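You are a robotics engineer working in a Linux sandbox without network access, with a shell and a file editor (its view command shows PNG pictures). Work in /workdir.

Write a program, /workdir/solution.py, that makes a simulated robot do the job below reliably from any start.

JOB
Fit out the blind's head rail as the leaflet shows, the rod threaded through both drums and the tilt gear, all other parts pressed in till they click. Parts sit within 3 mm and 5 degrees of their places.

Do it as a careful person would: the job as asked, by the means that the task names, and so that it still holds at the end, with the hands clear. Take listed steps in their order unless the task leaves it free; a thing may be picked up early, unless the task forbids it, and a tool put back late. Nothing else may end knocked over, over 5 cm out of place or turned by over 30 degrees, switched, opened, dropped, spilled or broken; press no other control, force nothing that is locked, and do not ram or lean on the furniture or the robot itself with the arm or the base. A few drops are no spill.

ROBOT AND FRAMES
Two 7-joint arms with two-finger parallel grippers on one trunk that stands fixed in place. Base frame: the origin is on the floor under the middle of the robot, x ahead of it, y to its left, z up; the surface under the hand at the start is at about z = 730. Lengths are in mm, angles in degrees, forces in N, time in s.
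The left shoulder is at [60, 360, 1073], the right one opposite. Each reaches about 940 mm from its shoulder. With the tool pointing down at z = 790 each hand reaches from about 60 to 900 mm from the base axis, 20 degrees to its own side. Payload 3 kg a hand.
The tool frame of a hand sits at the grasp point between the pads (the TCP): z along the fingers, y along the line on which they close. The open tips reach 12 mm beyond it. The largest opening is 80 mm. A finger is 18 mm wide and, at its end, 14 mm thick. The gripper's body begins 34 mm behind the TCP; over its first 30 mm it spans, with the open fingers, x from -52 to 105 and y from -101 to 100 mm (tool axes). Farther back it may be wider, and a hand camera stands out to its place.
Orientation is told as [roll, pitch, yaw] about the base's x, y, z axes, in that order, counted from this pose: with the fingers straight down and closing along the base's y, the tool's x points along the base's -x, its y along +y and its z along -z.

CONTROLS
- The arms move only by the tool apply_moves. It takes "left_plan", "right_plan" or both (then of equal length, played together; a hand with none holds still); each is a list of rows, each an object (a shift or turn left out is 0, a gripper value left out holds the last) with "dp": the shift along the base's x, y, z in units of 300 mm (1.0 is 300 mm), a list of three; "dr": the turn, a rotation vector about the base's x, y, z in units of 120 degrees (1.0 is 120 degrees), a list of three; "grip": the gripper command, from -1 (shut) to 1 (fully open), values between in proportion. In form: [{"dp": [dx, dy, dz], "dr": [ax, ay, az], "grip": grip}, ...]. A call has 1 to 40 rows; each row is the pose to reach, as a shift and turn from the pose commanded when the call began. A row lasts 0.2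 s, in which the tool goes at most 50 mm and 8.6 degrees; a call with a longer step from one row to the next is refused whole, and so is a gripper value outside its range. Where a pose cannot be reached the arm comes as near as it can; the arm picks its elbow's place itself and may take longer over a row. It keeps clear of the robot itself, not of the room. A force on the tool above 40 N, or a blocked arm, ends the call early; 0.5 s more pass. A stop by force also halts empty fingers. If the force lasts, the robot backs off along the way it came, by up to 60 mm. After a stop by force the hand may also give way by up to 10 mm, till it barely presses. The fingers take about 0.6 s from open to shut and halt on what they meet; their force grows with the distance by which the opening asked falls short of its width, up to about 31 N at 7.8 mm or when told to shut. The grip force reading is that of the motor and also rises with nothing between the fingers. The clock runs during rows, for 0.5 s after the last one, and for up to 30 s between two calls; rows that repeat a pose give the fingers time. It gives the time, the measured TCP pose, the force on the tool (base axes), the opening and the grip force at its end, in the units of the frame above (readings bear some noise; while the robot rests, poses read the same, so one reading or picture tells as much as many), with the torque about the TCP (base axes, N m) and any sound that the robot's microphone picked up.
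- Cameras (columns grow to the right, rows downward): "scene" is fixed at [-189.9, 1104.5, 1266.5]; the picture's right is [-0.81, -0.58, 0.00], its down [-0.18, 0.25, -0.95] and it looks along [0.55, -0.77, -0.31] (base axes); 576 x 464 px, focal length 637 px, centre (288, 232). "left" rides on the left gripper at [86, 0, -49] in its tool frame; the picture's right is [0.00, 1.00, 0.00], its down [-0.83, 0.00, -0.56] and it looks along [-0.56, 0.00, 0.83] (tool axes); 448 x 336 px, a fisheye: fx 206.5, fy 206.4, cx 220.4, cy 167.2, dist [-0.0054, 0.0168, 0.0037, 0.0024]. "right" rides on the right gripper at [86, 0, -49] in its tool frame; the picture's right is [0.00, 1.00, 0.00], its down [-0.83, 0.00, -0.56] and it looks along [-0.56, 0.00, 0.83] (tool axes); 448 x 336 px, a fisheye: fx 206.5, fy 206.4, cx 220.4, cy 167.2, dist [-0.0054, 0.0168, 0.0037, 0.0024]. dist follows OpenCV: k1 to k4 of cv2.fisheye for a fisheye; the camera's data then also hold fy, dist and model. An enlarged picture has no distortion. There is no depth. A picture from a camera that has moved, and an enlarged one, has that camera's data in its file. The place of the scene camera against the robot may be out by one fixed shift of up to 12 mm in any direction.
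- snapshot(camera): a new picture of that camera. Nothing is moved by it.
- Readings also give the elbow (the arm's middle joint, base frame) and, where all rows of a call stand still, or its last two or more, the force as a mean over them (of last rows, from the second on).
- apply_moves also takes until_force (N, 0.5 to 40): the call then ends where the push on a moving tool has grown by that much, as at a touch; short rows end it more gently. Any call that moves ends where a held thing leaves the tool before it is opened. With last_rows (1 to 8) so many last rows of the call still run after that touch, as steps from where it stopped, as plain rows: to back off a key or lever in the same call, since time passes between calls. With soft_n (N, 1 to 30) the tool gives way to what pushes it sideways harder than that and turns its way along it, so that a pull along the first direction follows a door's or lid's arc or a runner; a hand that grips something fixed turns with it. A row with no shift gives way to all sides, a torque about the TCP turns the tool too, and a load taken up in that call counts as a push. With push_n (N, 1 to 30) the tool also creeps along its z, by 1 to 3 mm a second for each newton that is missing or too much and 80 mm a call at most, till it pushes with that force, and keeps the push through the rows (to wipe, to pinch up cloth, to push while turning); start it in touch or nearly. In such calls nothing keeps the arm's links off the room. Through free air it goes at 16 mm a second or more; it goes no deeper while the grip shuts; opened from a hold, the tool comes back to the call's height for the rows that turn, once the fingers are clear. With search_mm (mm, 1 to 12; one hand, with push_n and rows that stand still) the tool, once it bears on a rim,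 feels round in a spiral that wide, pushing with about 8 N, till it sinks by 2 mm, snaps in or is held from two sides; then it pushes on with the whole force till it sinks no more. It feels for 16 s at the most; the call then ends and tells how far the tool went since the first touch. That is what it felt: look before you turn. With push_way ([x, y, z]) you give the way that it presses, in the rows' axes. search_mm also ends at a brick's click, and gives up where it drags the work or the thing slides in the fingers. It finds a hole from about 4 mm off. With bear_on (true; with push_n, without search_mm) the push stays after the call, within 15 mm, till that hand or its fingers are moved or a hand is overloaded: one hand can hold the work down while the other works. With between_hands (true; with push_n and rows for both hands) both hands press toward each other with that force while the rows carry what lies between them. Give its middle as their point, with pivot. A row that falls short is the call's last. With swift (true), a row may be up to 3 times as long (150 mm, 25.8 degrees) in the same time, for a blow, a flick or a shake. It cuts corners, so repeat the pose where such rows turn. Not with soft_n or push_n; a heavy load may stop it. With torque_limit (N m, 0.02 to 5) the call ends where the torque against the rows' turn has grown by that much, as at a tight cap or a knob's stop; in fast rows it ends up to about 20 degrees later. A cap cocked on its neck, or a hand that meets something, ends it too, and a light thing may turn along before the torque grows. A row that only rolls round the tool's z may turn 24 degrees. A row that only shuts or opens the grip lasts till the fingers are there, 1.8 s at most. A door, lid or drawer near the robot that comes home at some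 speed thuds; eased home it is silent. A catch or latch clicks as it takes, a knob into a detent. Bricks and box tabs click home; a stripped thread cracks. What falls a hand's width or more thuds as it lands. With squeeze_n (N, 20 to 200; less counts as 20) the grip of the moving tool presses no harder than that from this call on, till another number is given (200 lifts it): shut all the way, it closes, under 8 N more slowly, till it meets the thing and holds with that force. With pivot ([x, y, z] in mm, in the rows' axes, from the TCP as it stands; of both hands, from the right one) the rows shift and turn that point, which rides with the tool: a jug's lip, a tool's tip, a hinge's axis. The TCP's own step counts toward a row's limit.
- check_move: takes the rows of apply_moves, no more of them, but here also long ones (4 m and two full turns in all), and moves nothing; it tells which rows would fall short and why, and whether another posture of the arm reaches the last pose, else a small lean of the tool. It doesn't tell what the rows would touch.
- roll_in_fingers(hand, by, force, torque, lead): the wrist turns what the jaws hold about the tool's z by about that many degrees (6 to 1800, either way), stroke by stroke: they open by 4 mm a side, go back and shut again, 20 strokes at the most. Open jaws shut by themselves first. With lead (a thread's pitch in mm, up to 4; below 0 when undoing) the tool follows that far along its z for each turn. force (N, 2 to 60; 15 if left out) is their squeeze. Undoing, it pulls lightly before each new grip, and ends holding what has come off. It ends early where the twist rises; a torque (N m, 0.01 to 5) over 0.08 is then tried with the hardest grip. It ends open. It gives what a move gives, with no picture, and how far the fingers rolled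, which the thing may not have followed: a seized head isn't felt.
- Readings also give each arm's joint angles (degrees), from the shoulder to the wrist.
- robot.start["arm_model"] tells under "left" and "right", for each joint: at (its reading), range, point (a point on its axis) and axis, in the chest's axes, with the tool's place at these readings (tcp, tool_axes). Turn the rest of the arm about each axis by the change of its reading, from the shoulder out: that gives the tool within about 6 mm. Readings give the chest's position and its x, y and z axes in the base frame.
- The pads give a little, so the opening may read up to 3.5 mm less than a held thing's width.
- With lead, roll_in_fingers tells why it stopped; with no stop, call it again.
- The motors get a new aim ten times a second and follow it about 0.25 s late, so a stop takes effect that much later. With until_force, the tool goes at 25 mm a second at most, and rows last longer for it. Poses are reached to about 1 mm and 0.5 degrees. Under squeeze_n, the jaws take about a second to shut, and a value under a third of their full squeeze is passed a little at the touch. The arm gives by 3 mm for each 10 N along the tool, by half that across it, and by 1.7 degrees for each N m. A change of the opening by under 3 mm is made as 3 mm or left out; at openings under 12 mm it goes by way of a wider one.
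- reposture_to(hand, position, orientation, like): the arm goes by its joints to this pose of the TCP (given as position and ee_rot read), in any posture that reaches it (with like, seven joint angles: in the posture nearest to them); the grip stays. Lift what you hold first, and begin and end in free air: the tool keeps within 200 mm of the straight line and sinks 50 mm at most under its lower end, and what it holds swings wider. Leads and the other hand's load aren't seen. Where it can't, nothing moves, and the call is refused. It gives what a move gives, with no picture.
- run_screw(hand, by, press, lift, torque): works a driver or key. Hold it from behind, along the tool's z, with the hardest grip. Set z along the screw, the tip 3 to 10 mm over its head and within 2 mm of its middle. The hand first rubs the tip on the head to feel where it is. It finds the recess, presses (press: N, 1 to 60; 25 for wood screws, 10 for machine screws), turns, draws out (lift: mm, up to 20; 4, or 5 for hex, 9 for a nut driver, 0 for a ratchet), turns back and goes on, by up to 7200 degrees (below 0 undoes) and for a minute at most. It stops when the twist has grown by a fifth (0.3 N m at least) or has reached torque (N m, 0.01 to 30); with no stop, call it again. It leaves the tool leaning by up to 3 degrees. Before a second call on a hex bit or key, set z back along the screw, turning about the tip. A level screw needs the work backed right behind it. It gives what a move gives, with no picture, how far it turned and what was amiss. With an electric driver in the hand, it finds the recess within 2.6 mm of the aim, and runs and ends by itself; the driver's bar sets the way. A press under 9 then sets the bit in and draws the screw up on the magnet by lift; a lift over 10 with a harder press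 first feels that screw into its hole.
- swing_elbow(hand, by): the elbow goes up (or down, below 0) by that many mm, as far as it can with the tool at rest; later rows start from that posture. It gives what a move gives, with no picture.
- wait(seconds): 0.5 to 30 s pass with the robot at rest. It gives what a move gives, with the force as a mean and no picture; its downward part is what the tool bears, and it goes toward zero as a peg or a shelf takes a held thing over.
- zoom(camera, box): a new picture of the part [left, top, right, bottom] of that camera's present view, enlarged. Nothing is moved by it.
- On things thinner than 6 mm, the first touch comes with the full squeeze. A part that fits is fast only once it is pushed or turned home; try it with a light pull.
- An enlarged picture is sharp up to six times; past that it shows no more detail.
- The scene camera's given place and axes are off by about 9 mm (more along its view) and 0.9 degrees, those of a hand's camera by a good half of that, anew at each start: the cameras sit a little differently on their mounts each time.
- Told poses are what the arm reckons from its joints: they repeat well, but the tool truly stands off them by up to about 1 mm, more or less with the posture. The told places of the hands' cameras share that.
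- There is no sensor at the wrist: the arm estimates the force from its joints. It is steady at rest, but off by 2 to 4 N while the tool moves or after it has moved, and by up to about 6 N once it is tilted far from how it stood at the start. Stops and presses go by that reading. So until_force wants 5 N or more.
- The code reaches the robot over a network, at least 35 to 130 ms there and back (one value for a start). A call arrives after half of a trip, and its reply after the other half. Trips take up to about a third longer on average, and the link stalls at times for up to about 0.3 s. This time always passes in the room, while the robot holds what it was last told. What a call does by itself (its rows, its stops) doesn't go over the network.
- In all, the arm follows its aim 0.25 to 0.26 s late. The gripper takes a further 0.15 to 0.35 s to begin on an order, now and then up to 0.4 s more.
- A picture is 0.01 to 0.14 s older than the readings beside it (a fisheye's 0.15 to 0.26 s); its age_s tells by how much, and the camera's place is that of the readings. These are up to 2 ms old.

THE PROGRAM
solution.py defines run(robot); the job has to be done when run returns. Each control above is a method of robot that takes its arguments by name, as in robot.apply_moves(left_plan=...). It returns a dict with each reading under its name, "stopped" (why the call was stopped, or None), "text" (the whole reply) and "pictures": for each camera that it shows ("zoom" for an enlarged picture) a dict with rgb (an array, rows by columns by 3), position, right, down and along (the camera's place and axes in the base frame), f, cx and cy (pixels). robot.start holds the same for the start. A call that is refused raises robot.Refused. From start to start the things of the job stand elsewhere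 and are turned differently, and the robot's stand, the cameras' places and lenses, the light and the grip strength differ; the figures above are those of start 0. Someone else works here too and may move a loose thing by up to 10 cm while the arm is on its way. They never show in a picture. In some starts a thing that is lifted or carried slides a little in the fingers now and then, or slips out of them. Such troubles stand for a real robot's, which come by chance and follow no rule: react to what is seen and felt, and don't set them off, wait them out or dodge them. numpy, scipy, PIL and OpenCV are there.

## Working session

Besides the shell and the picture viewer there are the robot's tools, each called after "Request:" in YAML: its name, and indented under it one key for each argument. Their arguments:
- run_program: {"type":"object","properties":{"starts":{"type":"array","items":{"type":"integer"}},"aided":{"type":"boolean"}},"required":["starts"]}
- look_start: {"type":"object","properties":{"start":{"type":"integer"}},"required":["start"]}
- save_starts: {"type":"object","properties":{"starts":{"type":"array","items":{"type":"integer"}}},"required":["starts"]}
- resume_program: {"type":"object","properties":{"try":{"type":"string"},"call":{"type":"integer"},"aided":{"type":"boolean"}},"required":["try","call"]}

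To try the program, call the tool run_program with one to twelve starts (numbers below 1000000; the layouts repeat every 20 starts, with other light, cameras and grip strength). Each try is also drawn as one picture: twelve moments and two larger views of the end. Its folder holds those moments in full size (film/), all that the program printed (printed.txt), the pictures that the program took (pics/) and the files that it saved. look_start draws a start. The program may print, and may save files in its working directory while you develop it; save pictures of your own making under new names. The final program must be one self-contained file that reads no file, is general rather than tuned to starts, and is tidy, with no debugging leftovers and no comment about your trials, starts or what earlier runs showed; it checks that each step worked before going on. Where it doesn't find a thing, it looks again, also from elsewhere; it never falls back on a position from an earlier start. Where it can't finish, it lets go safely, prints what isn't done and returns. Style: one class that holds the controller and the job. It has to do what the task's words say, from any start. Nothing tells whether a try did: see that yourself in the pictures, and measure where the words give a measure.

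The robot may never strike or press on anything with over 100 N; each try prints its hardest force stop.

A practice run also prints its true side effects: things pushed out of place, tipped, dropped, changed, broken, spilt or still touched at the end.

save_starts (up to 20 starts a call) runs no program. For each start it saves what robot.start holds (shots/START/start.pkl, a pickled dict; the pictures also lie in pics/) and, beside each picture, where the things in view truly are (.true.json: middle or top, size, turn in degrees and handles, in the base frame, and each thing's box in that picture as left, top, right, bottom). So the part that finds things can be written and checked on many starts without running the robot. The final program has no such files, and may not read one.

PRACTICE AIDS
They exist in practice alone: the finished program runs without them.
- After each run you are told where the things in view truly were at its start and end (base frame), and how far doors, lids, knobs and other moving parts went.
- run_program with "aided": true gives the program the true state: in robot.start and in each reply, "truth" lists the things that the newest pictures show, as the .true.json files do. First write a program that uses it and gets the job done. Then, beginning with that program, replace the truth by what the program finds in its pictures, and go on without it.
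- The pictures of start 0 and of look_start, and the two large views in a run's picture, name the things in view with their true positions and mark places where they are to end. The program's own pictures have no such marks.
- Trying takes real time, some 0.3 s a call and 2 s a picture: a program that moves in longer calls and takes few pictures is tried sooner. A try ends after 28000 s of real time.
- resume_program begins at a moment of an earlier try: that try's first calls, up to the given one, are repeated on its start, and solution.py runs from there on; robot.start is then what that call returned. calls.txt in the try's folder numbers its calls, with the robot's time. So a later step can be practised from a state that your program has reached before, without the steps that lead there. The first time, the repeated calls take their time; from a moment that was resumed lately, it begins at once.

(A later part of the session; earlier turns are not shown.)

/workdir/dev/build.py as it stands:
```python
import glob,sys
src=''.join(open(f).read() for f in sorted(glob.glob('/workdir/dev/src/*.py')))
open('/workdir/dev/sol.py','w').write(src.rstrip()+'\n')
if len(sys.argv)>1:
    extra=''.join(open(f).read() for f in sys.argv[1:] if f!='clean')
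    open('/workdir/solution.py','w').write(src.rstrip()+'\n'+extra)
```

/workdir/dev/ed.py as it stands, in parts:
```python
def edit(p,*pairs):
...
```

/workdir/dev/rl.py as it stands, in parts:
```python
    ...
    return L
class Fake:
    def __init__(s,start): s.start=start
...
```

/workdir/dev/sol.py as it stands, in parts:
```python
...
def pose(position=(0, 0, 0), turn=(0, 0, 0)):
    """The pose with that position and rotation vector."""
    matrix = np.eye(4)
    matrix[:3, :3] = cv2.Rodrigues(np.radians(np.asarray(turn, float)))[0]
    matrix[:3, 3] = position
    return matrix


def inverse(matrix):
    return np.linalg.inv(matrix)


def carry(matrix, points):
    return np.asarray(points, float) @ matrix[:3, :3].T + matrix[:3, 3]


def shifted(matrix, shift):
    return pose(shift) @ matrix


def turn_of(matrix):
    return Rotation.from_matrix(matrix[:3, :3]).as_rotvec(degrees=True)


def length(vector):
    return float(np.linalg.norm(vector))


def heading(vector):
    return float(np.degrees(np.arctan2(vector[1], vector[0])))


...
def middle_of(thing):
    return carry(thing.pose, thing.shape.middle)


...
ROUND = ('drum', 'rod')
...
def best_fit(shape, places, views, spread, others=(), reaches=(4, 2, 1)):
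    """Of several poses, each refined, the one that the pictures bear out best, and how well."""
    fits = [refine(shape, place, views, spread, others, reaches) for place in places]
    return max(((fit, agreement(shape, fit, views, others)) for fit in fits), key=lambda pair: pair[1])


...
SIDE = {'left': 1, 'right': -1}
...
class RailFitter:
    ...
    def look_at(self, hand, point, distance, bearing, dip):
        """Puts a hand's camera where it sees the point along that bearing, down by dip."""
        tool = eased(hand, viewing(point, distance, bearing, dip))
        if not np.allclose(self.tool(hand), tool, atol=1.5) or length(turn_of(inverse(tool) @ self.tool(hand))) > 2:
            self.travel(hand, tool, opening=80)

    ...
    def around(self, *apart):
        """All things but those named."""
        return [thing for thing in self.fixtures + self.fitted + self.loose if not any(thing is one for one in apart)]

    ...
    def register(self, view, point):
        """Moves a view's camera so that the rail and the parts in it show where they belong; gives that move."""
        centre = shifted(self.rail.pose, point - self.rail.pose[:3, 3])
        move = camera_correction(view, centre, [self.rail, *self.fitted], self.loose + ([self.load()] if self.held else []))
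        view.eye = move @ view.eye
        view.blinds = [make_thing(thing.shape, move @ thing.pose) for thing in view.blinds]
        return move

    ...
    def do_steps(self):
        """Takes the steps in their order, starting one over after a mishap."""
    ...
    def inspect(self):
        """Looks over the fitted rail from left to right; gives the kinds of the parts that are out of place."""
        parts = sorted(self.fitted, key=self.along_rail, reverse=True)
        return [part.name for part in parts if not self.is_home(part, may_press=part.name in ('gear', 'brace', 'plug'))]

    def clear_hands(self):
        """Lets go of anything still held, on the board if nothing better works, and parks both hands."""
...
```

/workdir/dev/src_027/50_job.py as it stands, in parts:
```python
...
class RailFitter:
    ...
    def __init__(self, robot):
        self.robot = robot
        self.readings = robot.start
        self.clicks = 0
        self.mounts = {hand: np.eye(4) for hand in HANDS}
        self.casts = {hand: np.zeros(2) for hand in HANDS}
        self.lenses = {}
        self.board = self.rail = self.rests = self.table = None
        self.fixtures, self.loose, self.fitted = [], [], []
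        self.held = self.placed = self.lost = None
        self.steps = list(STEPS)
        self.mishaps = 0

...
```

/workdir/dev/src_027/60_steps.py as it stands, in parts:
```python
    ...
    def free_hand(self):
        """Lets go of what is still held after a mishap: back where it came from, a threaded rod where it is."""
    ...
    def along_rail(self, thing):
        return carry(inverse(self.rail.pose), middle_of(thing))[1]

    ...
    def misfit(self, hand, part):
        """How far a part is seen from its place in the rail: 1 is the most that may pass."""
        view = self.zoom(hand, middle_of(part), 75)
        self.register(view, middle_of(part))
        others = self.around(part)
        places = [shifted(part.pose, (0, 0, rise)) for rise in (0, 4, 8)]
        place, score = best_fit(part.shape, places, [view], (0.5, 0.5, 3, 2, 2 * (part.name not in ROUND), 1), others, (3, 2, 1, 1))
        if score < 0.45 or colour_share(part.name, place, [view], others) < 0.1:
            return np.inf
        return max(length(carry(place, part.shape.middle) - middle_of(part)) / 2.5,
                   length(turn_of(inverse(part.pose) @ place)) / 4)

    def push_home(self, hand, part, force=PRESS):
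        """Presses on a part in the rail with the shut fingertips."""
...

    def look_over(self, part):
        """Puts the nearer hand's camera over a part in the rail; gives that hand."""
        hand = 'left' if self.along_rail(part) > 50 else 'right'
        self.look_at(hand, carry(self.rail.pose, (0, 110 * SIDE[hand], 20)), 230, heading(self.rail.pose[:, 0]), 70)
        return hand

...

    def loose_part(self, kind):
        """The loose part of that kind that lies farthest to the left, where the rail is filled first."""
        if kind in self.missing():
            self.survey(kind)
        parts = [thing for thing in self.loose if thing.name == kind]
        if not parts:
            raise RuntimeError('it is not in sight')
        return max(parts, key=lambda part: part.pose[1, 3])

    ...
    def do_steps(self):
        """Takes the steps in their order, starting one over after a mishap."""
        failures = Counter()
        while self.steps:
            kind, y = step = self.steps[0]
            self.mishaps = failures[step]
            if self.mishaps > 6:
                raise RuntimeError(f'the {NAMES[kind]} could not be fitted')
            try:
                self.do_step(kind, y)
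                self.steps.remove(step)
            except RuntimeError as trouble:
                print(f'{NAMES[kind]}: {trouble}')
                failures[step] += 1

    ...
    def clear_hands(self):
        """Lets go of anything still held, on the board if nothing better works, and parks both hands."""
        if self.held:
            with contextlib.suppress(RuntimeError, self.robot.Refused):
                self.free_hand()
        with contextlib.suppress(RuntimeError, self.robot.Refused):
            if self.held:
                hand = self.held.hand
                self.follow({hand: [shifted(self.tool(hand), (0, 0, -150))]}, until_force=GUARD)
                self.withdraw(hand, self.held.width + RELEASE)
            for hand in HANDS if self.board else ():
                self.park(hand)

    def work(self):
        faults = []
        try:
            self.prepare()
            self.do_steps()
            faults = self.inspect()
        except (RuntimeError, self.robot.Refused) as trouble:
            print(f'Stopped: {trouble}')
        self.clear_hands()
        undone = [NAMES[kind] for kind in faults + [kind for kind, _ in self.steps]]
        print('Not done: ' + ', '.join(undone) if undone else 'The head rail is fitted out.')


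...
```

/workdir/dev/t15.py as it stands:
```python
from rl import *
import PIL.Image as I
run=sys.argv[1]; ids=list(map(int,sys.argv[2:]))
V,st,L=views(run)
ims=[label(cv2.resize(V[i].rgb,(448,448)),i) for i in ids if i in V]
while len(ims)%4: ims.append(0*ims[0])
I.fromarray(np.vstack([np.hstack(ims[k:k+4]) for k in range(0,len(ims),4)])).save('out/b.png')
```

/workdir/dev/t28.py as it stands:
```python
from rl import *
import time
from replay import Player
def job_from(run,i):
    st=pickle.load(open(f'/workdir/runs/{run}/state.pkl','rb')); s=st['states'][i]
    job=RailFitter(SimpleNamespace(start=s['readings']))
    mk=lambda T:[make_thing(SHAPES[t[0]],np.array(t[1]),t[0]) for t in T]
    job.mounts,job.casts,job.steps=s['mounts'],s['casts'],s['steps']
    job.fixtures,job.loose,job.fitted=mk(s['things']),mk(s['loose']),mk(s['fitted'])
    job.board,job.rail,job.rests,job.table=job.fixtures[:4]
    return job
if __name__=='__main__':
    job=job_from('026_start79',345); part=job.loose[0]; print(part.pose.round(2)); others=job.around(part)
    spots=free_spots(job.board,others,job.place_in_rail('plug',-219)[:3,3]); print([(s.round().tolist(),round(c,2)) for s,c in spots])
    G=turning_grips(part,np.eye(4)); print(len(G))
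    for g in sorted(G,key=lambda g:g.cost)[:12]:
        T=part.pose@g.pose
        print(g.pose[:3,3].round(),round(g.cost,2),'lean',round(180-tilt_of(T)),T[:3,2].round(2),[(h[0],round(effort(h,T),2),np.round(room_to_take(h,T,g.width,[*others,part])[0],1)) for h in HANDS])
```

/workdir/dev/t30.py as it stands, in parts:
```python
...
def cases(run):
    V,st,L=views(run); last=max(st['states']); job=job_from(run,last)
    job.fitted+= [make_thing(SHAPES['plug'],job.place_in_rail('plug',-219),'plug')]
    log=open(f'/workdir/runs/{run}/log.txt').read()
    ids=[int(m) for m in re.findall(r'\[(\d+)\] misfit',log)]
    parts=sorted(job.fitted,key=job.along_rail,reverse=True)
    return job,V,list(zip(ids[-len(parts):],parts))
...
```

```bash
cd /workdir/dev; cat > t31.py <<'EOF'
from t30 import *
import copy
for run in sys.argv[1:]:
    job,V,C=cases(run); out=[]
    for i,part in C:
        view=V[i]; job.register(view,middle_of(part)); others=job.around(part); r=[]
        for S in ([(0,0,0),(0,0,4),(0,0,8)],[(0,0,0),(0,0.8,0),(0,-0.8,0),(0,0,4),(0,0,8)]):
            p,s=best_fit(part.shape,[part.pose@pose(x) for x in S],[view],(0.5,0.5,3,2,2*(part.name not in ROUND),1),others,(3,2,1,1))
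            r.append(f"{max(length(carry(p, part.shape.middle) - middle_of(part)) / 2.5,length(turn_of(inverse(part.pose) @ p)) / 4):.1f}/{s*100:.0f}")
        out.append(part.name[:2]+' '+' '.join(r))
    print(run[-3:],' |'.join(out),flush=True)
EOF
python3 t31.py $(cd ../runs; ls -d 027_*)
```

```text
100 pl 0.2/78 0.2/78 |ge 0.2/68 0.2/68 |cr 0.3/71 0.3/71 |dr 0.2/77 0.3/77 |ro 0.2/90 0.3/93 |br 0.1/88 0.1/88 |cr 0.6/74 0.6/74 |dr 0.3/72 0.4/72 |lo 0.5/72 0.5/72 |pl 0.2/72 0.5/73
101 pl 0.1/82 0.1/82 |ge 0.2/61 0.2/64 |cr 0.5/75 0.5/75 |dr 0.1/70 0.2/72 |ro 0.1/92 0.1/92 |br 0.1/86 0.4/86 |cr 0.2/78 0.2/78 |dr 0.2/74 0.2/74 |lo 0.6/66 0.6/66 |pl 0.2/69 0.4/71
102 pl 0.2/81 0.5/81 |ge 0.1/69 0.1/69 |cr 0.6/79 0.6/79 |dr 0.3/78 0.4/80 |ro 0.1/87 0.3/90 |br 0.1/86 0.4/87 |cr 0.5/75 0.5/75 |dr 0.3/72 0.3/73 |lo 0.5/68 0.5/68 |pl 0.5/72 0.5/72
104 pl 0.5/80 0.9/82 |ge 0.1/64 0.3/65 |cr 0.2/71 0.2/71 |dr 0.2/75 0.2/75 |ro 0.1/91 0.1/91 |br 0.2/87 0.5/91 |cr 0.2/68 0.2/71 |dr 0.3/74 0.4/74 |lo 0.5/62 0.5/62 |pl 0.1/67 0.3/71
105 pl 0.2/82 0.2/82 |ge 0.4/58 0.2/61 |cr 0.4/78 0.4/78 |dr 0.3/78 0.4/80 |br 0.1/87 0.4/88 |ro 0.1/91 0.3/93 |cr 0.2/73 0.2/73 |dr 0.3/75 0.4/76 |lo 0.5/60 0.5/60 |pl 0.2/79 0.2/79
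107 pl 0.3/78 0.3/79 |ge 0.1/71 0.3/72 |cr 0.4/79 0.4/79 |dr 0.3/75 0.4/75 |br 0.1/87 0.1/87 |ro 0.2/92 0.2/92 |cr 0.3/71 0.3/72 |dr 3.3/54 0.4/67 |lo 0.4/73 0.4/73 |pl 0.2/69 0.4/72
108 pl 0.3/78 0.3/78 |ge 0.2/65 0.2/65 |cr 0.7/77 0.1/78 |dr 0.3/77 0.4/78 |br 0.1/84 0.4/87 |ro 0.3/92 0.3/92 |cr 0.7/72 0.7/72 |dr 0.3/74 0.4/74 |lo 0.4/74 0.4/74 |pl 0.5/68 0.4/73
111 pl 0.7/77 0.9/81 |ge 0.1/67 0.1/67 |cr 0.7/76 0.7/76 |dr 0.3/79 0.3/80 |ro 0.1/89 0.4/93 |br 0.1/85 0.4/86 |cr 0.6/69 0.6/69 |dr 0.3/67 0.3/67 |lo 0.4/70 0.4/70 |pl 0.2/69 0.4/71
113 pl 0.3/83 0.5/85 |ge 0.2/63 0.2/63 |cr 0.2/72 0.3/73 |dr 0.3/76 0.3/79 |ro 0.2/90 0.4/92 |br 0.1/87 0.1/87 |cr 0.2/75 0.2/75 |dr 0.3/69 0.4/72 |lo 0.4/78 0.4/79 |pl 0.3/76 0.6/77
116 pl 0.1/81 0.1/81 |ge 0.1/68 0.2/69 |cr 0.5/75 0.3/75 |dr 0.4/82 0.4/82 |ro 0.2/92 0.2/92 |br 0.2/88 0.2/88 |cr 0.3/76 0.2/76 |dr 0.3/71 0.4/72 |lo 0.5/58 0.5/65 |pl 0.5/71 0.5/75
117 pl 0.2/81 0.6/84 |ge 0.3/70 0.4/71 |cr 0.7/74 0.4/75 |dr 0.2/76 0.2/76 |ro 0.4/88 0.4/88 |br 0.1/83 0.4/87 |cr 0.5/74 0.2/75 |dr 0.4/60 0.3/61 |lo 0.4/74 0.4/74 |pl 0.1/67 0.3/67
119 pl 0.2/80 0.2/80 |ge 0.2/67 0.2/67 |cr 0.4/76 0.4/76 |dr 0.1/75 0.3/75 |ro 0.2/89 0.3/91 |br 0.1/85 0.4/87 |cr 0.6/76 0.6/76 |dr 0.3/68 0.4/70 |lo 0.5/68 0.5/68 |pl 0.1/77 0.1/77
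```

```bash
cd /workdir/dev; python3 t15.py 027_start113 332 337 345 351; grep -h "in hand plug" ../runs/02[167]_*/log.txt | cut -c1-90 | awk '{print}' | sort -t'[' -k4 | awk '{$1="";print}' | python3 -c "
import sys,re
for l in sys.stdin:
    n=list(map(float,re.findall(r'-?\d+\.\d+',l)))
    if max(map(abs,n))>1.5: print(l.strip())
"; grep -h "in hand plug" ../runs/02[167]_*/log.txt | wc -l
```

```text
in hand plug moved by <[-0.4, 1.2, -6.1] [-0.0, -1.2, 0.0]>
in hand plug moved by <[-1.7, 0.4, -0.9] [-0.1, -1.2, 0.3]>
in hand plug moved by <[-1.7, 0.2, -1.2] [-0.3, -0.0, -0.0]>
in hand plug moved by <[-0.2, -2.1, -1.0] [-0.3, 0.1, 0.1]>
in hand plug moved by <[-2.3, -1.7, -5.5] [-0.7, 0.0, -0.1]>
in hand plug moved by <[-1.6, 0.3, -1.5] [-1.5, 0.0, 0.3]>
in hand plug moved by <[-1.7, 0.0, -1.0] [-1.5, 0.1, 0.0]>
in hand plug moved by <[-0.3, -3.6, -1.3] [-1.6, -0.0, 0.0]>
in hand plug moved by <[-0.4, -1.0, -0.9] [-1.7, 0.0, -0.1]>
in hand plug moved by <[-1.0, 0.0, -1.9] [-1.8, 0.0, 0.1]>
in hand plug moved by <[-0.3, 3.2, 0.3] [-11.7, 0.1, -0.0]>
in hand plug moved by <[0.6, -0.2, -0.3] [-2.0, -0.0, -0.2]>
in hand plug moved by <[0.0, 1.4, -0.5] [-2.1, 0.0, -0.0]>
in hand plug moved by <[0.4, 0.6, -0.8] [-2.1, 0.0, 0.0]>
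in hand plug moved by <[0.7, 0.4, -1.4] [-2.4, -0.0, 0.0]>
in hand plug moved by <[1.5, -0.7, -1.4] [-2.6, -0.0, -0.5]>
in hand plug moved by <[1.6, -0.8, 0.0] [0.0, -0.1, -0.0]>
in hand plug moved by <[-1.5, -0.5, -13.4] [0.0, -1.7, -0.0]>
in hand plug moved by <[0.7, -0.2, -5.3] [0.0, -7.3, 0.1]>
in hand plug moved by <[0.4, 1.5, -1.7] [1.0, 0.1, 0.2]>
in hand plug moved by <[0.9, 1.7, -1.5] [1.3, 0.0, -0.0]>
in hand plug moved by <[-0.2, -0.7, -1.1] [1.8, -0.0, -0.3]>
in hand plug moved by <[0.1, -0.5, -1.2] [1.8, 0.0, -0.2]>
in hand plug moved by <[-0.8, -0.3, -1.8] [1.8, 0.0, 0.1]>
in hand plug moved by <[0.3, 1.6, -0.9] [2.3, 0.0, 0.0]>
in hand plug moved by <[0.2, -2.3, -1.0] [3.8, 0.1, -0.0]>
87
```

View /workdir/dev/out/b.png

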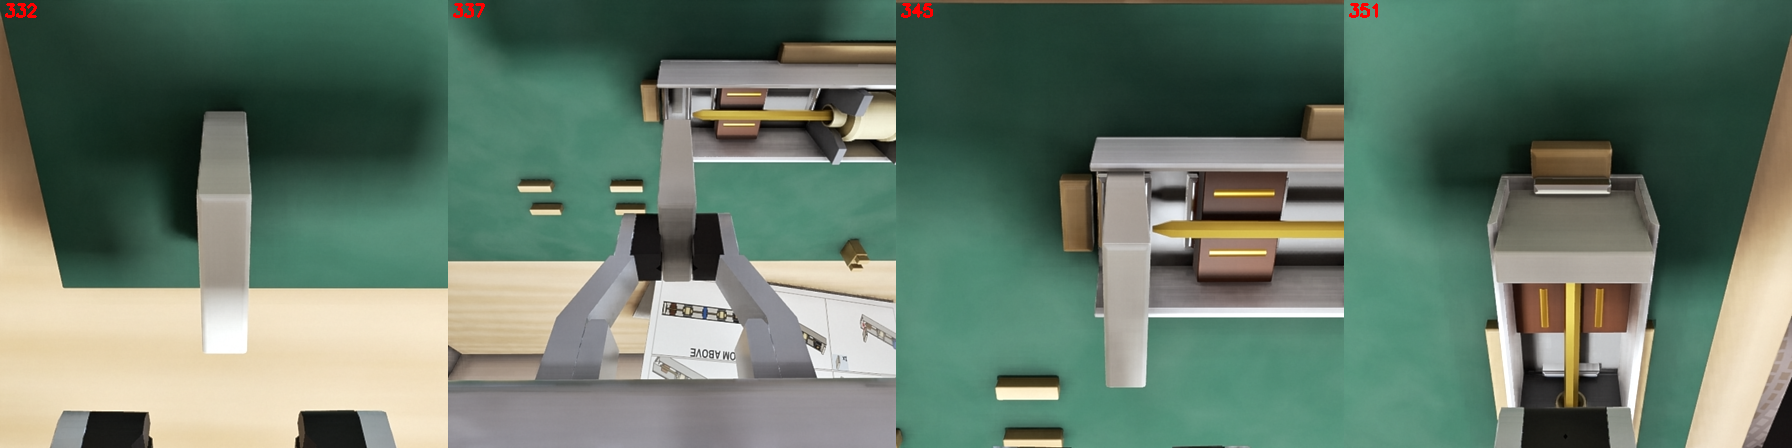

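```bash
cd /workdir/dev; python3 - <<'EOF'
from ed import edit
edit('60_steps.py',
('''        places = [shifted(part.pose, (0, 0, rise)) for rise in (0, 4, 8)]
''','''        places = [shifted(part.pose, (0, 0, rise)) for rise in (0, 4, 8)]
        places += [part.pose @ pose((0, play, 0)) for play in (-0.8, 0.8) if part.name == 'drum']
'''),
(('    def look_over(self, part):','    def loose_part(self, kind):'),'''    def look_over(self, part, dip=70):
        """Puts the nearer hand's camera over a part in the rail; gives that hand."""
        hand = 'left' if self.along_rail(part) > 50 else 'right'
        self.look_at(hand, carry(self.rail.pose, (0, 110 * SIDE[hand], 20)), 230, heading(self.rail.pose[:, 0]), dip)
        return hand

    def is_home(self, part, may_press):
        """Whether a fitted part is in its place, in doubt seen from two angles; one that may be pressed gets a push first."""
        for dip in (70, 60):
            hand = self.look_over(part, dip)
            misfit = self.misfit(hand, part)
            if misfit <= 1:
                return True
        if misfit == np.inf or not may_press:
            return False
        self.push_home(hand, part)
        return self.misfit(hand, part) <= 1

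'''))
EOF
W=190 bash lg.sh 027_start102 40 70 | grep -v "best_fit\|register"; cat mk_test.py
```

```text
[40] identify cradle [433.74,187.02,758.0] -> (<[434.5,187.1,748.2] [0.1,-0.4,103.2]>,0.83) 1.3s
[40] likely_spots -> ([598.74,252.02,758.0],[203.74,-427.98,758.0],[533.74,-432.98,758.0],[208.74,-532.98,758.0],[218.74,152.02,758.0]) 0.8s
[42] identify gear [598.74,252.02,758.0] -> (<[610.9,250.3,728.3] [-0.5,-0.2,-179.7]>,0.86) 2.0s
[42] likely_spots -> ([538.74,-432.98,758.0],[533.74,262.02,758.0],[573.74,-452.98,758.0],[503.74,-412.98,758.0],[218.74,217.02,758.0],[573.74,267.02,758.0]) 0.7s
[44] identify plug [538.74,-432.98,758.0] -> (<[532.2,-424.3,745.7] [-0.8,-0.4,0.4]>,0.93) 0.9s
[46] identify plug [533.74,262.02,758.0] -> (<[531.8,258.3,746.7] [0.2,0.7,-180.0]>,0.91) 0.9s
[46] FOUND rod [544.95,-81.5,763.0] [-0.0,-0.0,0.11] 0
[46] FOUND brace [449.38,-62.3,773.0] [-0.0,-0.0,-179.92] 0
[46] FOUND lock [373.54,-336.22,756.0] [-0.0,0.0,84.34] 0
[46] FOUND drum [449.47,-217.7,765.0] [-0.0,-0.0,179.97] 0
[46] FOUND drum [449.57,-302.9,765.0] [0.0,-0.0,0.02] 0
[46] FOUND cradle [475.46,102.92,769.25] [0.0,-0.0,166.97] 0
[46] FOUND cradle [434.42,187.1,769.25] [0.0,-0.0,103.19] 0
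[46] FOUND gear [610.55,249.74,755.0] [-0.0,0.0,-179.65] 0
[46] FOUND plug [531.56,-422.59,773.0] [-0.0,-0.0,-0.04] 0
[46] FOUND plug [531.55,258.2,773.0] [0.0,0.0,-179.77] 0
[46] choose -> {hand=right grip={pose=<[0.0,0.0,22.0] [0.0,180.0,0.0]> width=30.00 cost=0.00} opening=44.00} 0.1s
[47] t76.1 L n9 p[579.9,510.6,1039.9] r[0.1,0.0,0.1] F[-1.0,1.0,0.9] o79.9 
[48] t79.8 R n15 p[372.8,-336.2,830.7] r[-0.4,-0.2,84.1] F[2.1,1.3,-0.5] o43.9 
[49] t80.8 R n2 p[373.0,-337.0,850.3] r[-0.3,-0.2,84.0] F[1.4,1.3,-0.1] o43.9 
[50] reposture right [16.0,-9.5,-14.0,171.7,-7.1,17.3,-74.9] None
[51] reposture right [36.8,-11.3,-39.3,171.0,-21.9,18.7,-65.1] None
[52] reposture right [58.1,-17.2,-66.1,169.2,-42.5,23.2,-51.0] None
[53] REFUSED reposture_to it found no way there; nothing moved
[54] SWING {'hand': 'right','by': -41.457235609125746} [66.9,-25.0,-78.0,167.5,-56.0,29.6,-41.9] .9 | right_grip_force: 0.1 | right_joint angles: [66.9,-25.0,-78.0,167.5,-56.0,29.6,-41.9] | 
[55] t87.1 R n2 p[373.4,-336.4,829.6] r[0.2,0.0,84.5] F[0.6,0.9,0.2] o43.9 
[56] confirm RAISED it is no longer where it was found
[56] PRINT cord lock: it is no longer where it was found
[56] STEP lock -175
[57] t91.9 R n17 p[496.5,-210.8,1058.0] r[-0.2,20.2,0.5] F[0.7,2.3,0.4] o79.9 
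[58] t94.5 L n9 p[493.3,188.9,1057.8] r[-0.2,20.0,0.4] F[0.7,-0.6,-0.3] o79.9 
[60] likely_spots -> ([323.74,-332.98,758.0],[223.74,-262.98,758.0],[218.74,-302.98,758.0],[318.74,-372.98,758.0],[223.74,-342.98,758.0]) 0.8s
[62] identify lock [323.74,-332.98,758.0] -> (<[320.7,-336.7,746.8] [0.1,0.6,92.7]>,0.87) 1.0s
[62] FOUND rod [544.95,-81.5,763.0] [-0.0,-0.0,0.11] 0
[62] FOUND brace [449.38,-62.3,773.0] [-0.0,-0.0,-179.92] 0
[62] FOUND drum [449.47,-217.7,765.0] [-0.0,-0.0,179.97] 0
[62] FOUND drum [449.57,-302.9,765.0] [0.0,-0.0,0.02] 0
[62] FOUND cradle [475.46,102.92,769.25] [0.0,-0.0,166.97] 0
[62] FOUND cradle [434.42,187.1,769.25] [0.0,-0.0,103.19] 0
[62] FOUND gear [610.55,249.74,755.0] [-0.0,0.0,-179.65] 0
[62] FOUND plug [531.56,-422.59,773.0] [-0.0,-0.0,-0.04] 0
[62] FOUND plug [531.55,258.2,773.0] [0.0,0.0,-179.77] 0
[62] FOUND lock [321.1,-335.97,756.0] [-0.0,0.0,92.7] 0
[62] choose -> None 1.3s
[62] choose -> {hand=right grip={pose=<[0.0,0.0,20.0] [-113.4,-113.4,-25.1]> width=50.00 cost=0.52} opening=64.00} 3.5s
[63] t105.2 L n9 p[580.2,510.6,1039.8] r[0.1,0.3,0.1] F[0.4,1.4,0.6] o79.9 
[64] t107.4 R n8 p[344.6,-334.8,832.2] r[0.0,25.1,2.6] F[0.9,2.7,-0.6] o64.1 
[65] confirm -> None 0.3s
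[66] t111.7 R n5 p[321.3,-336.6,768.6] r[-0.1,25.1,2.6] F[1.4,2.3,-0.5] o64.1 uf12 
[67] t113.7 R n2 p[321.2,-336.6,768.5] r[-0.1,25.1,2.6] F[1.5,2.1,-0.3] o49.2 
[68] t115.1 R n3 p[321.3,-336.0,837.6] r[-0.1,24.9,2.5] F[0.9,2.0,-0.6] o49.2 
[69] t120.4 R n23 p[343.6,-272.3,838.3] r[0.2,24.9,90.1] F[-0.2,2.6,-1.7] o49.2 
[70] in hand lock moved by <[-0.2,0.1,-0.7] [0.1,0.0,0.0]>
"""usage: mk_test.py run step_index body.py  -> solution.py that restores that step's state and runs body(job, rec)"""
import sys,pickle,subprocess
run,k,body=sys.argv[1],int(sys.argv[2]),sys.argv[3]
st=pickle.load(open(f'/workdir/runs/{run}/state.pkl','rb'))
i,s=list(st['states'].items())[k]
s.pop('readings')
def plain(x):
    import numpy as np
    if isinstance(x,np.ndarray): return 'np.array('+repr(x.tolist())+')'
    if isinstance(x,dict): return '{'+','.join(f'{a!r}:{plain(b)}' for a,b in x.items())+'}'
    if isinstance(x,list): return '['+','.join(map(plain,x))+']'
    if isinstance(x,tuple): return '('+','.join(map(plain,x))+',)'
    return repr(x.item() if hasattr(x,'item') else x)
open('/workdir/dev/out/resume.py','w').write(f'\n_RESUME=_pk.dumps({plain(s)})\n'+(open(body).read() if body!='-' else ''))
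subprocess.run(['python3','/workdir/dev/build.py','/workdir/dev/rec.py','/workdir/dev/run_job.py','/workdir/dev/out/resume.py'])
print('state of call',i)
```

```bash
cd /workdir/dev; cat run_job.py; cat > /tmp/body.py <<'EOF'
def body(job, rec):
    job.do_steps()
    for part in sorted(job.fitted, key=job.along_rail, reverse=True):
        print(part.name, round(job.misfit(job.look_over(part, 60), part), 2))
    print(job.inspect())
    job.clear_hands()
EOF
python3 mk_test.py 027_start100 -1 /tmp/body.py
```

```text
def _state(job):
    th = lambda L: [(t.name, t.pose) for t in L]
    lens = {h: {k: v for k, v in vars(w).items() if k in ('eye', 'tool', 'lens', 'centre', 'focal')} for h, w in job.lenses.items()}
    return dict(mounts=job.mounts, casts=job.casts, things=[(t.name, t.pose, 0) for t in job.fixtures], loose=th(job.loose), fitted=th(job.fitted), steps=list(job.steps), lenses=lens)
def _restore(job, st):
    mk = lambda L: [make_thing(SHAPES[t[0]], np.array(t[1]), t[0]) for t in L]
    job.mounts, job.casts, job.steps = st['mounts'], st['casts'], st['steps']
    job.fixtures, job.loose, job.fitted = mk(st['things']), mk(st['loose']), mk(st['fitted'])
    job.board, job.rail, job.rests, job.table = job.fixtures[:4]
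    job.lenses = {h: SimpleNamespace(rgb=np.zeros((336, 448, 3), np.uint8), **w) for h, w in st['lenses'].items()}
    job.prepare = lambda: None
    if st.get('readings'): job.readings = st['readings']
def run(robot):
    import builtins, traceback
    rec = _Rec(robot); job = RailFitter(rec); states = {}
    if '_RESUME' in globals(): _restore(job, _pk.loads(_RESUME))
    def say(*a): builtins.print(*a); rec.say('PRINT', *a)
    globals()['print'] = say
    _trace(rec, globals(), ['identify'], 2); _trace(rec, globals(), ['likely_spots', 'best_fit', 'rod_end', 'leaflet_from', 'rod_from'], 0)
    _trace(rec, job, ['calibrate', 'register', 'misfit', 'choose', 'confirm', 'push_home', 'rearrange', 'free_hand', 'take_rod', 'inspect', 'threaded_tip'], 0)
    look = job.look_in_hand
    def look2(**k):
        before = job.held.pose; look(**k); rec.say('in hand', job.held.part.name, 'moved by', _fmt(pose(-job.held.part.shape.middle) @ inverse(before) @ job.held.pose @ pose(job.held.part.shape.middle)))
    job.look_in_hand = look2
    sight = job.sight_rod
    def sight2():
        off = sight(); rec.say('sight_rod tip', _fmt(job.tip_of(job.load())), 'held', _fmt(inverse(job.held.pose))); return off
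    job.sight_rod = sight2
    survey = job.survey
    def survey2(kinds):
        survey(kinds)
        for t in job.loose: rec.say('FOUND', t.name, _fmt(middle_of(t)), _fmt(turn_of(t.pose)), _fmt(getattr(t, 'score', 0)))
    job.survey = survey2
    step = job.do_step
    def step2(kind, y):
        states[len(rec.log) - 1] = _pk.loads(_pk.dumps({**_state(job), 'readings': {k: v for k, v in job.readings.items() if k not in ('pictures', 'truth')}}))
        rec.say('STEP', kind, y)
        if globals().get('_STOP') == kind: raise RuntimeError('practice ends here')
        return step(kind, y)
    job.do_step = step2
    try: _BODY(job, rec) if "_BODY" in globals() else job.work()
    except Exception as e: rec.say(traceback.format_exc()); builtins.print('CRASH', repr(e)[:200])
    finally:
        _pk.dump({**_state(job), 'states': states}, open('state.pkl', 'wb')); rec.dump()
state of call 267
```

```bash
cd /workdir/dev; sed -i 's/def body(/def _BODY(/' /tmp/body.py; python3 mk_test.py 027_start100 -1 /tmp/body.py; grep -n "" ../runs/027_start100/calls.txt | sed -n 265,270p | cut -c1-150
```

```text
state of call 267
265:265 542.8 s apply_moves
266:266 544.6 s apply_moves
267:267 544.7 s zoom
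268:268 548.4 s apply_moves
269:269 550.5 s apply_moves
270:270 550.7 s zoom
```

Request:
resume_program:
  try: "027_start100"
  call: 267

```text
start 100: the program ran to its end; ended at 629 s after 49 calls; force stops 0; side effects: none; picture: runs/028_start100/film.png
truly, at the start (base frame, mm): tape drum middle [448.0, -68.0, 766.0], turned -90.0 degrees; tape drum middle [448.0, -153.0, 766.0], turned -90.0 degrees; tilt rod middle [541.0, 67.0, 769.0], turned -90.0 degrees; cord lock middle [409.0, -4.0, 756.0], turned -178.0 degrees; end plug middle [530.0, 407.0, 773.0], turned -90.0 degrees; drum cradle middle [512.0, 461.0, 769.0], turned 104.0 degrees; end plug middle [530.0, -273.0, 773.0], turned -90.0 degrees; drum cradle middle [448.0, 172.0, 769.0], turned -90.0 degrees; tilt gear middle [605.0, 361.0, 755.0], turned -136.0 degrees; centre brace middle [448.0, 87.0, 773.0], turned -90.0 degrees; head rail middle [340.0, 197.0, 768.0], turned -90.0 degrees; leaflet middle [788.0, 76.0, 863.0], turned -86.0 degrees; teal work board middle [420.0, 67.0, 751.0], turned -90.0 degrees
truly, at the end (base frame, mm): tape drum middle [339.0, 294.0, 773.0], turned -90.0 degrees; tape drum middle [339.0, 104.0, 773.0], turned 90.0 degrees; tilt rod middle [339.0, 198.0, 773.0], turned -90.0 degrees; cord lock middle [339.0, 23.0, 759.0], turned -90.0 degrees; end plug middle [339.0, 417.0, 776.0], turned 89.0 degrees; drum cradle middle [339.0, 293.0, 773.0], turned 91.0 degrees; end plug middle [339.0, -21.0, 776.0], turned -90.0 degrees; drum cradle middle [339.0, 103.0, 773.0], turned -90.0 degrees; tilt gear middle [339.0, 378.0, 776.0], turned -90.0 degrees; centre brace middle [339.0, 198.0, 776.0], turned -90.0 degrees
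plug 0.13
gear 0.3
cradle 0.98
drum 0.43
rod 0.11
brace 0.09
cradle 0.33
drum 0.27
lock 0.54
plug 0.3
[]
```

```bash
cd /workdir/dev; python3 - <<'EOF'
from ed import edit
edit('50_job.py',('''        self.readings = robot.start
''','''        self.readings = robot.start
        self.troubles = (RuntimeError, ValueError, cv2.error, robot.Refused)
'''))
edit('60_steps.py',
('            except RuntimeError as trouble:','            except self.troubles as trouble:'),
('''            with contextlib.suppress(RuntimeError, self.robot.Refused):
                self.free_hand()
        with contextlib.suppress(RuntimeError, self.robot.Refused):''','''            with contextlib.suppress(*self.troubles):
                self.free_hand()
        with contextlib.suppress(*self.troubles):'''),
('except (RuntimeError, self.robot.Refused) as trouble:','except self.troubles as trouble:'))
EOF
grep -n "Refused" rec.py dry.py rl.py t28.py replay.py; sed -i 's/SimpleNamespace(start=s\[.readings.\])/SimpleNamespace(start=s["readings"],Refused=KeyError)/' t28.py; sed -i 's/^class Fake:/class Fake:\n    Refused=KeyError/' rl.py
cd /workdir; python3 dev/build.py dev/rec.py dev/run_job.py; cat dev/src/40_grips.py dev/src/42_arms.py
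```

```text
rec.py:8:        s._r = robot; s.start = robot.start; s.Refused = robot.Refused; s.log = []; s.f = open('log.txt', 'w'); s.t0 = _tm.time()
rec.py:22:            except s.Refused as e:
dry.py:8:    class Refused(Exception): pass
replay.py:6:    class Refused(Exception): pass
replay.py:13:            if 'refused' in o: raise s.Refused(o['refused'])

# ---------------------------------------------------------------- the hands

HANDS = ('left', 'right')
SIDE = {'left': 1, 'right': -1}
DOWN = np.diag([-1.0, 1.0, -1.0, 1.0])
CAMERA_AT = np.array([86.0, 0.0, -49.0])
CAMERA_DIP = 55.8
ROOMY = 255.0
CLEAR_Z = BOARD_Z + 70
OVER_RAIL_Z = BOARD_Z + 57
IN_RAIL_Z = BOARD_Z + 32
GUARD = 12.0
FEED = 20.0
PRESS = 29.0


def shoulder(hand):
    return np.array([60.0, 360.0 * SIDE[hand], 1073.0])


def gripper(tool, opening):
    """The fingers and the palm of a hand as things."""
    fingers = [make_thing(SHAPES['finger'], tool @ pose(turn=(0, 0, yaw)) @ pose((0, opening / 2, 0))) for yaw in (0, 180)]
    return fingers + [make_thing(SHAPES['palm'], tool)]


def raised(tool, held=None):
    """The pose straight over this one at which the hand and what it holds clear all that is on the board."""
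    things = gripper(tool, 80) + [make_thing(SHAPES['camera'], tool)]
    if held:
        things.append(make_thing(held.part.shape, tool @ held.pose))
    lowest = min(carry(thing.pose, thing.shape.corners)[:, 2].min() for thing in things)
    return shifted(tool, (0, 0, max(CLEAR_Z - lowest, 0)))


def wrist_of(hand, tool):
    """Where the wrist joint is expected: behind the tool and off its axis, toward the elbow."""
    behind = carry(tool, (0, 0, -207))
    elbow = shoulder(hand) + (behind - shoulder(hand)) * (0.35, 0.35, 0) + (0, 0, 230)
    aside = np.cross(tool[:3, 2], np.cross(elbow - behind, tool[:3, 2]))
    return behind + 88 * aside / max(length(aside), 1e-6)


def room_for(hand, tool, opening, things):
    """How far a hand in that pose keeps from the things."""
    parts = [*gripper(tool, opening), make_thing(SHAPES['camera'], tool)]
    points = np.vstack([carry(part.pose, part.shape.skin) for part in parts])
    return min(clearance(points, things), clearance(wrist_of(hand, tool)[None], things, 75) - 60)


def yaw_and_lean(hand, tool):
    """A tool's turn as a yaw from the middle of the wrist's range, that middle, and a lean."""
    axis = np.cross((0, 0, 1), -tool[:3, 2])
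    lean = axis / max(length(axis), 1e-9) * angle_between(tool[:3, 2], (0, 0, -1))
    middle = heading(tool[:3, 3] - shoulder(hand)) - 45 * SIDE[hand]
    return (heading((pose(turn=-lean) @ tool @ DOWN)[:, 0]) - middle + 180) % 360 - 180, middle, lean


def eased(hand, tool):
    """The pose moved out till the wrist is not cramped against the shoulder."""
    reach = (wrist_of(hand, tool) - shoulder(hand)) * (1, 1, 0)
    return shifted(tool, reach * max(ROOMY / length(reach) - 1, 0))


def poses_between(hand, first, last, step, turn_step=8.0):
    """Poses on the straight way to last, turning the way round that the wrist allows."""
    (yaw0, middle0, lean0), (yaw1, middle1, lean1) = yaw_and_lean(hand, first), yaw_and_lean(hand, last)
    start = np.array([*first[:3, 3], *lean0, yaw0 + middle0])
    change = np.array([*last[:3, 3], *lean1, yaw1 + middle1]) - start
    count = int(max(length(change[:3]) / step, (length(change[3:6]) + abs(change[6])) / turn_step)) + 1
    stages = (start + change * k / count for k in range(1, count + 1))
    return [pose(stage[:3], stage[3:6]) @ pose(turn=(0, 0, stage[6])) @ DOWN for stage in stages]


def row_to(origin, target):
    return {'dp': ((target[:3, 3] - origin[:3, 3]) / 300).tolist(), 'dr': (turn_of(target @ inverse(origin)) / 120).tolist()}


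def viewing(point, distance, bearing, dip):
    """The tool's pose from which its camera looks at the point along that bearing, down by dip."""
    ahead = carry(pose(turn=(0, 0, bearing)) @ pose(turn=(0, dip, 0)), (distance, 0, 0))
    turn = pose(turn=(0, 0, bearing)) @ pose(turn=(0, dip - CAMERA_DIP, 0)) @ DOWN
    return shifted(turn, point - ahead - carry(turn, CAMERA_AT))


def mount_error(numbers):
    """The shift and turn of a camera on its mount, in the tool's frame."""
    return pose(CAMERA_AT) @ pose(numbers[:3], numbers[3:6]) @ pose(-CAMERA_AT)



# ---------------------------------------------------------------- the arms' postures
# These functions take many postures at once, as rows of seven joint angles.

LINKS = [(0, 0, 0), (0, 0, 0), (0, 0, 316), (82.5, 0, 0), (-82.5, 0, 384), (0, 0, 0), (-88, 0, 107)]
JOINT_LOWS = np.array([-164, -99, -164, 36, -164, -33, -209])
JOINT_HIGHS = np.array([164, 99, 164, 174, 164, 179, 119])
JOINT_MARGINS = np.array([12, 10, 12, 5, 12, 8, 10])
PLAIN_JOINTS = np.array([10, -22, 5, 148, 3, 54, 13])
EASY = 0.6


def arm_at(hand, joints):
    """The tool's poses, and the places and axes of the joints."""
    tools, points, axes = np.tile(pose(shoulder(hand)), (len(joints), 1, 1)), [], []
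    for number, link in enumerate(LINKS):
        axis = (0, 1, 0) if number % 2 else (0, 0, -SIDE[hand])
        tools[:, :3, 3] += tools[:, :3, :3] @ link
        tools[:, :3, :3] = tools[:, :3, :3] @ Rotation.from_rotvec(np.radians(np.outer(joints[:, number], axis))).as_matrix()
        points.append(tools[:, :3, 3].copy())
        axes.append(tools[:, :3, :3] @ axis)
    return tools @ pose((0, 0, 100)), np.stack(points, 1), np.stack(axes, 1)


def slopes_of(tools, points, axes):
    """How each joint shifts (m) and turns the tool."""
    return np.dstack([np.cross(axes, tools[:, None, :3, 3] - points) / 1000, axes])


def solved(hand, joints, target, rounds=2):
    """The postures that bring the tool to the target with the least change, which is how the robot picks them."""
    for _ in range(rounds):
        tools, points, axes = arm_at(hand, joints)
        turns = Rotation.from_matrix(target[:3, :3] @ tools[:, :3, :3].transpose(0, 2, 1)).as_rotvec()
        errors, slopes = np.hstack([(target[:3, 3] - tools[:, :3, 3]) / 1000, turns]), slopes_of(tools, points, axes)
        steps = slopes @ np.linalg.solve(slopes.transpose(0, 2, 1) @ slopes + 1e-5 * np.eye(6), errors[..., None])
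        steps = np.degrees(steps[..., 0])
        joints = joints + steps / np.maximum(np.abs(steps).max(axis=1, keepdims=True) / 30, 1)
    return joints


def leeway(hand, joints, obstacles):
    """How well postures keep off the joints' ends, both shoulders and obstacles: 0 is touching, 1 is ample."""
    _, points, axes = arm_at(hand, joints)
    elbows, wrists = points[:, 3], points[:, 4]
    rooms = list((np.minimum(joints - JOINT_LOWS, JOINT_HIGHS - joints) / JOINT_MARGINS).T)
    rooms += [(np.linalg.norm(wrists - shoulder(hand) - side * axes[:, 1], axis=1) - 165) / 15 for side in (-60, 60)]
    rooms.append((np.linalg.norm(wrists - shoulder(hand) * (1, -1, 1), axis=1) - 290) / 25)
    rooms += [(depths(thing.shape, carry(inverse(thing.pose), places)).min(axis=1) - radius) / 25
              for thing in obstacles for places, radius in ((elbows, 112), (wrists, 90))]
    return np.minimum(np.min(rooms, axis=0), 1)


def rehearse(hand, joints, corners, obstacles):
    """Where postures end as the tool goes through these poses, and their least leeway on the way."""
    track = []
    for first, last in zip(corners, corners[1:]):
        for place in poses_between(hand, first, last, 70, 14):
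            joints = solved(hand, joints, place)
            track.append(joints)
    return joints, leeway(hand, np.vstack(track), obstacles).reshape(len(track), -1).min(axis=0)


def most_leeway(hand, corners, obstacles):
    """The leeway with which the best of many postures takes the tool through these poses."""
    start = corners[0]
    bearing, roll = -SIDE[hand] * heading(start[:3, 3] - shoulder(hand)), SIDE[hand] * yaw_and_lean(hand, start)[0] - 45
    seeds = [(bearing + swing, 25, -swing, 135, twist, 35, roll - twist) for swing in range(-75, 76, 25) for twist in (0, -60, 60)]
    joints = solved(hand, np.array(seeds), start, rounds=14)
    there = np.abs(arm_at(hand, joints)[0] - start).max(axis=(1, 2)) < 0.1
    return np.where(there, rehearse(hand, joints, [start, *corners], obstacles)[1], -np.inf).max()


def best_swing(hand, joints, corners, obstacles):
    """The postures, a short step apart, by which an arm should swing round its tool at rest in the first pose
    before it goes through the others. A plain posture is preferred, and no swing most of all.
    """
    chain, steps = [np.vstack([joints, joints])], np.outer((1, -1), np.ones(7))
    for _ in range(18):
        idle = np.linalg.svd(slopes_of(*arm_at(hand, chain[-1])))[0][..., -1]
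        steps = 8 * idle * np.sign(np.sum(idle * steps, axis=1, keepdims=True)) / np.abs(idle).max(axis=1, keepdims=True)
        chain.append(solved(hand, chain[-1] + steps, corners[0]))
    rooms = leeway(hand, np.vstack(chain), obstacles).reshape(-1, 2)
    ends, least = rehearse(hand, np.vstack(chain), corners, obstacles)
    scores = (least - np.abs(ends[:, [2, 4]]).sum(axis=1) / 400).reshape(-1, 2)
    scores[np.minimum.accumulate(rooms) < min(rooms[0, 0], 0.4) - 0.1] = -np.inf
    scores[0] += 0.2
    count, side = np.unravel_index(scores.argmax(), scores.shape)
    return [postures[side] for postures in chain[count:0:-3]][::-1]
```

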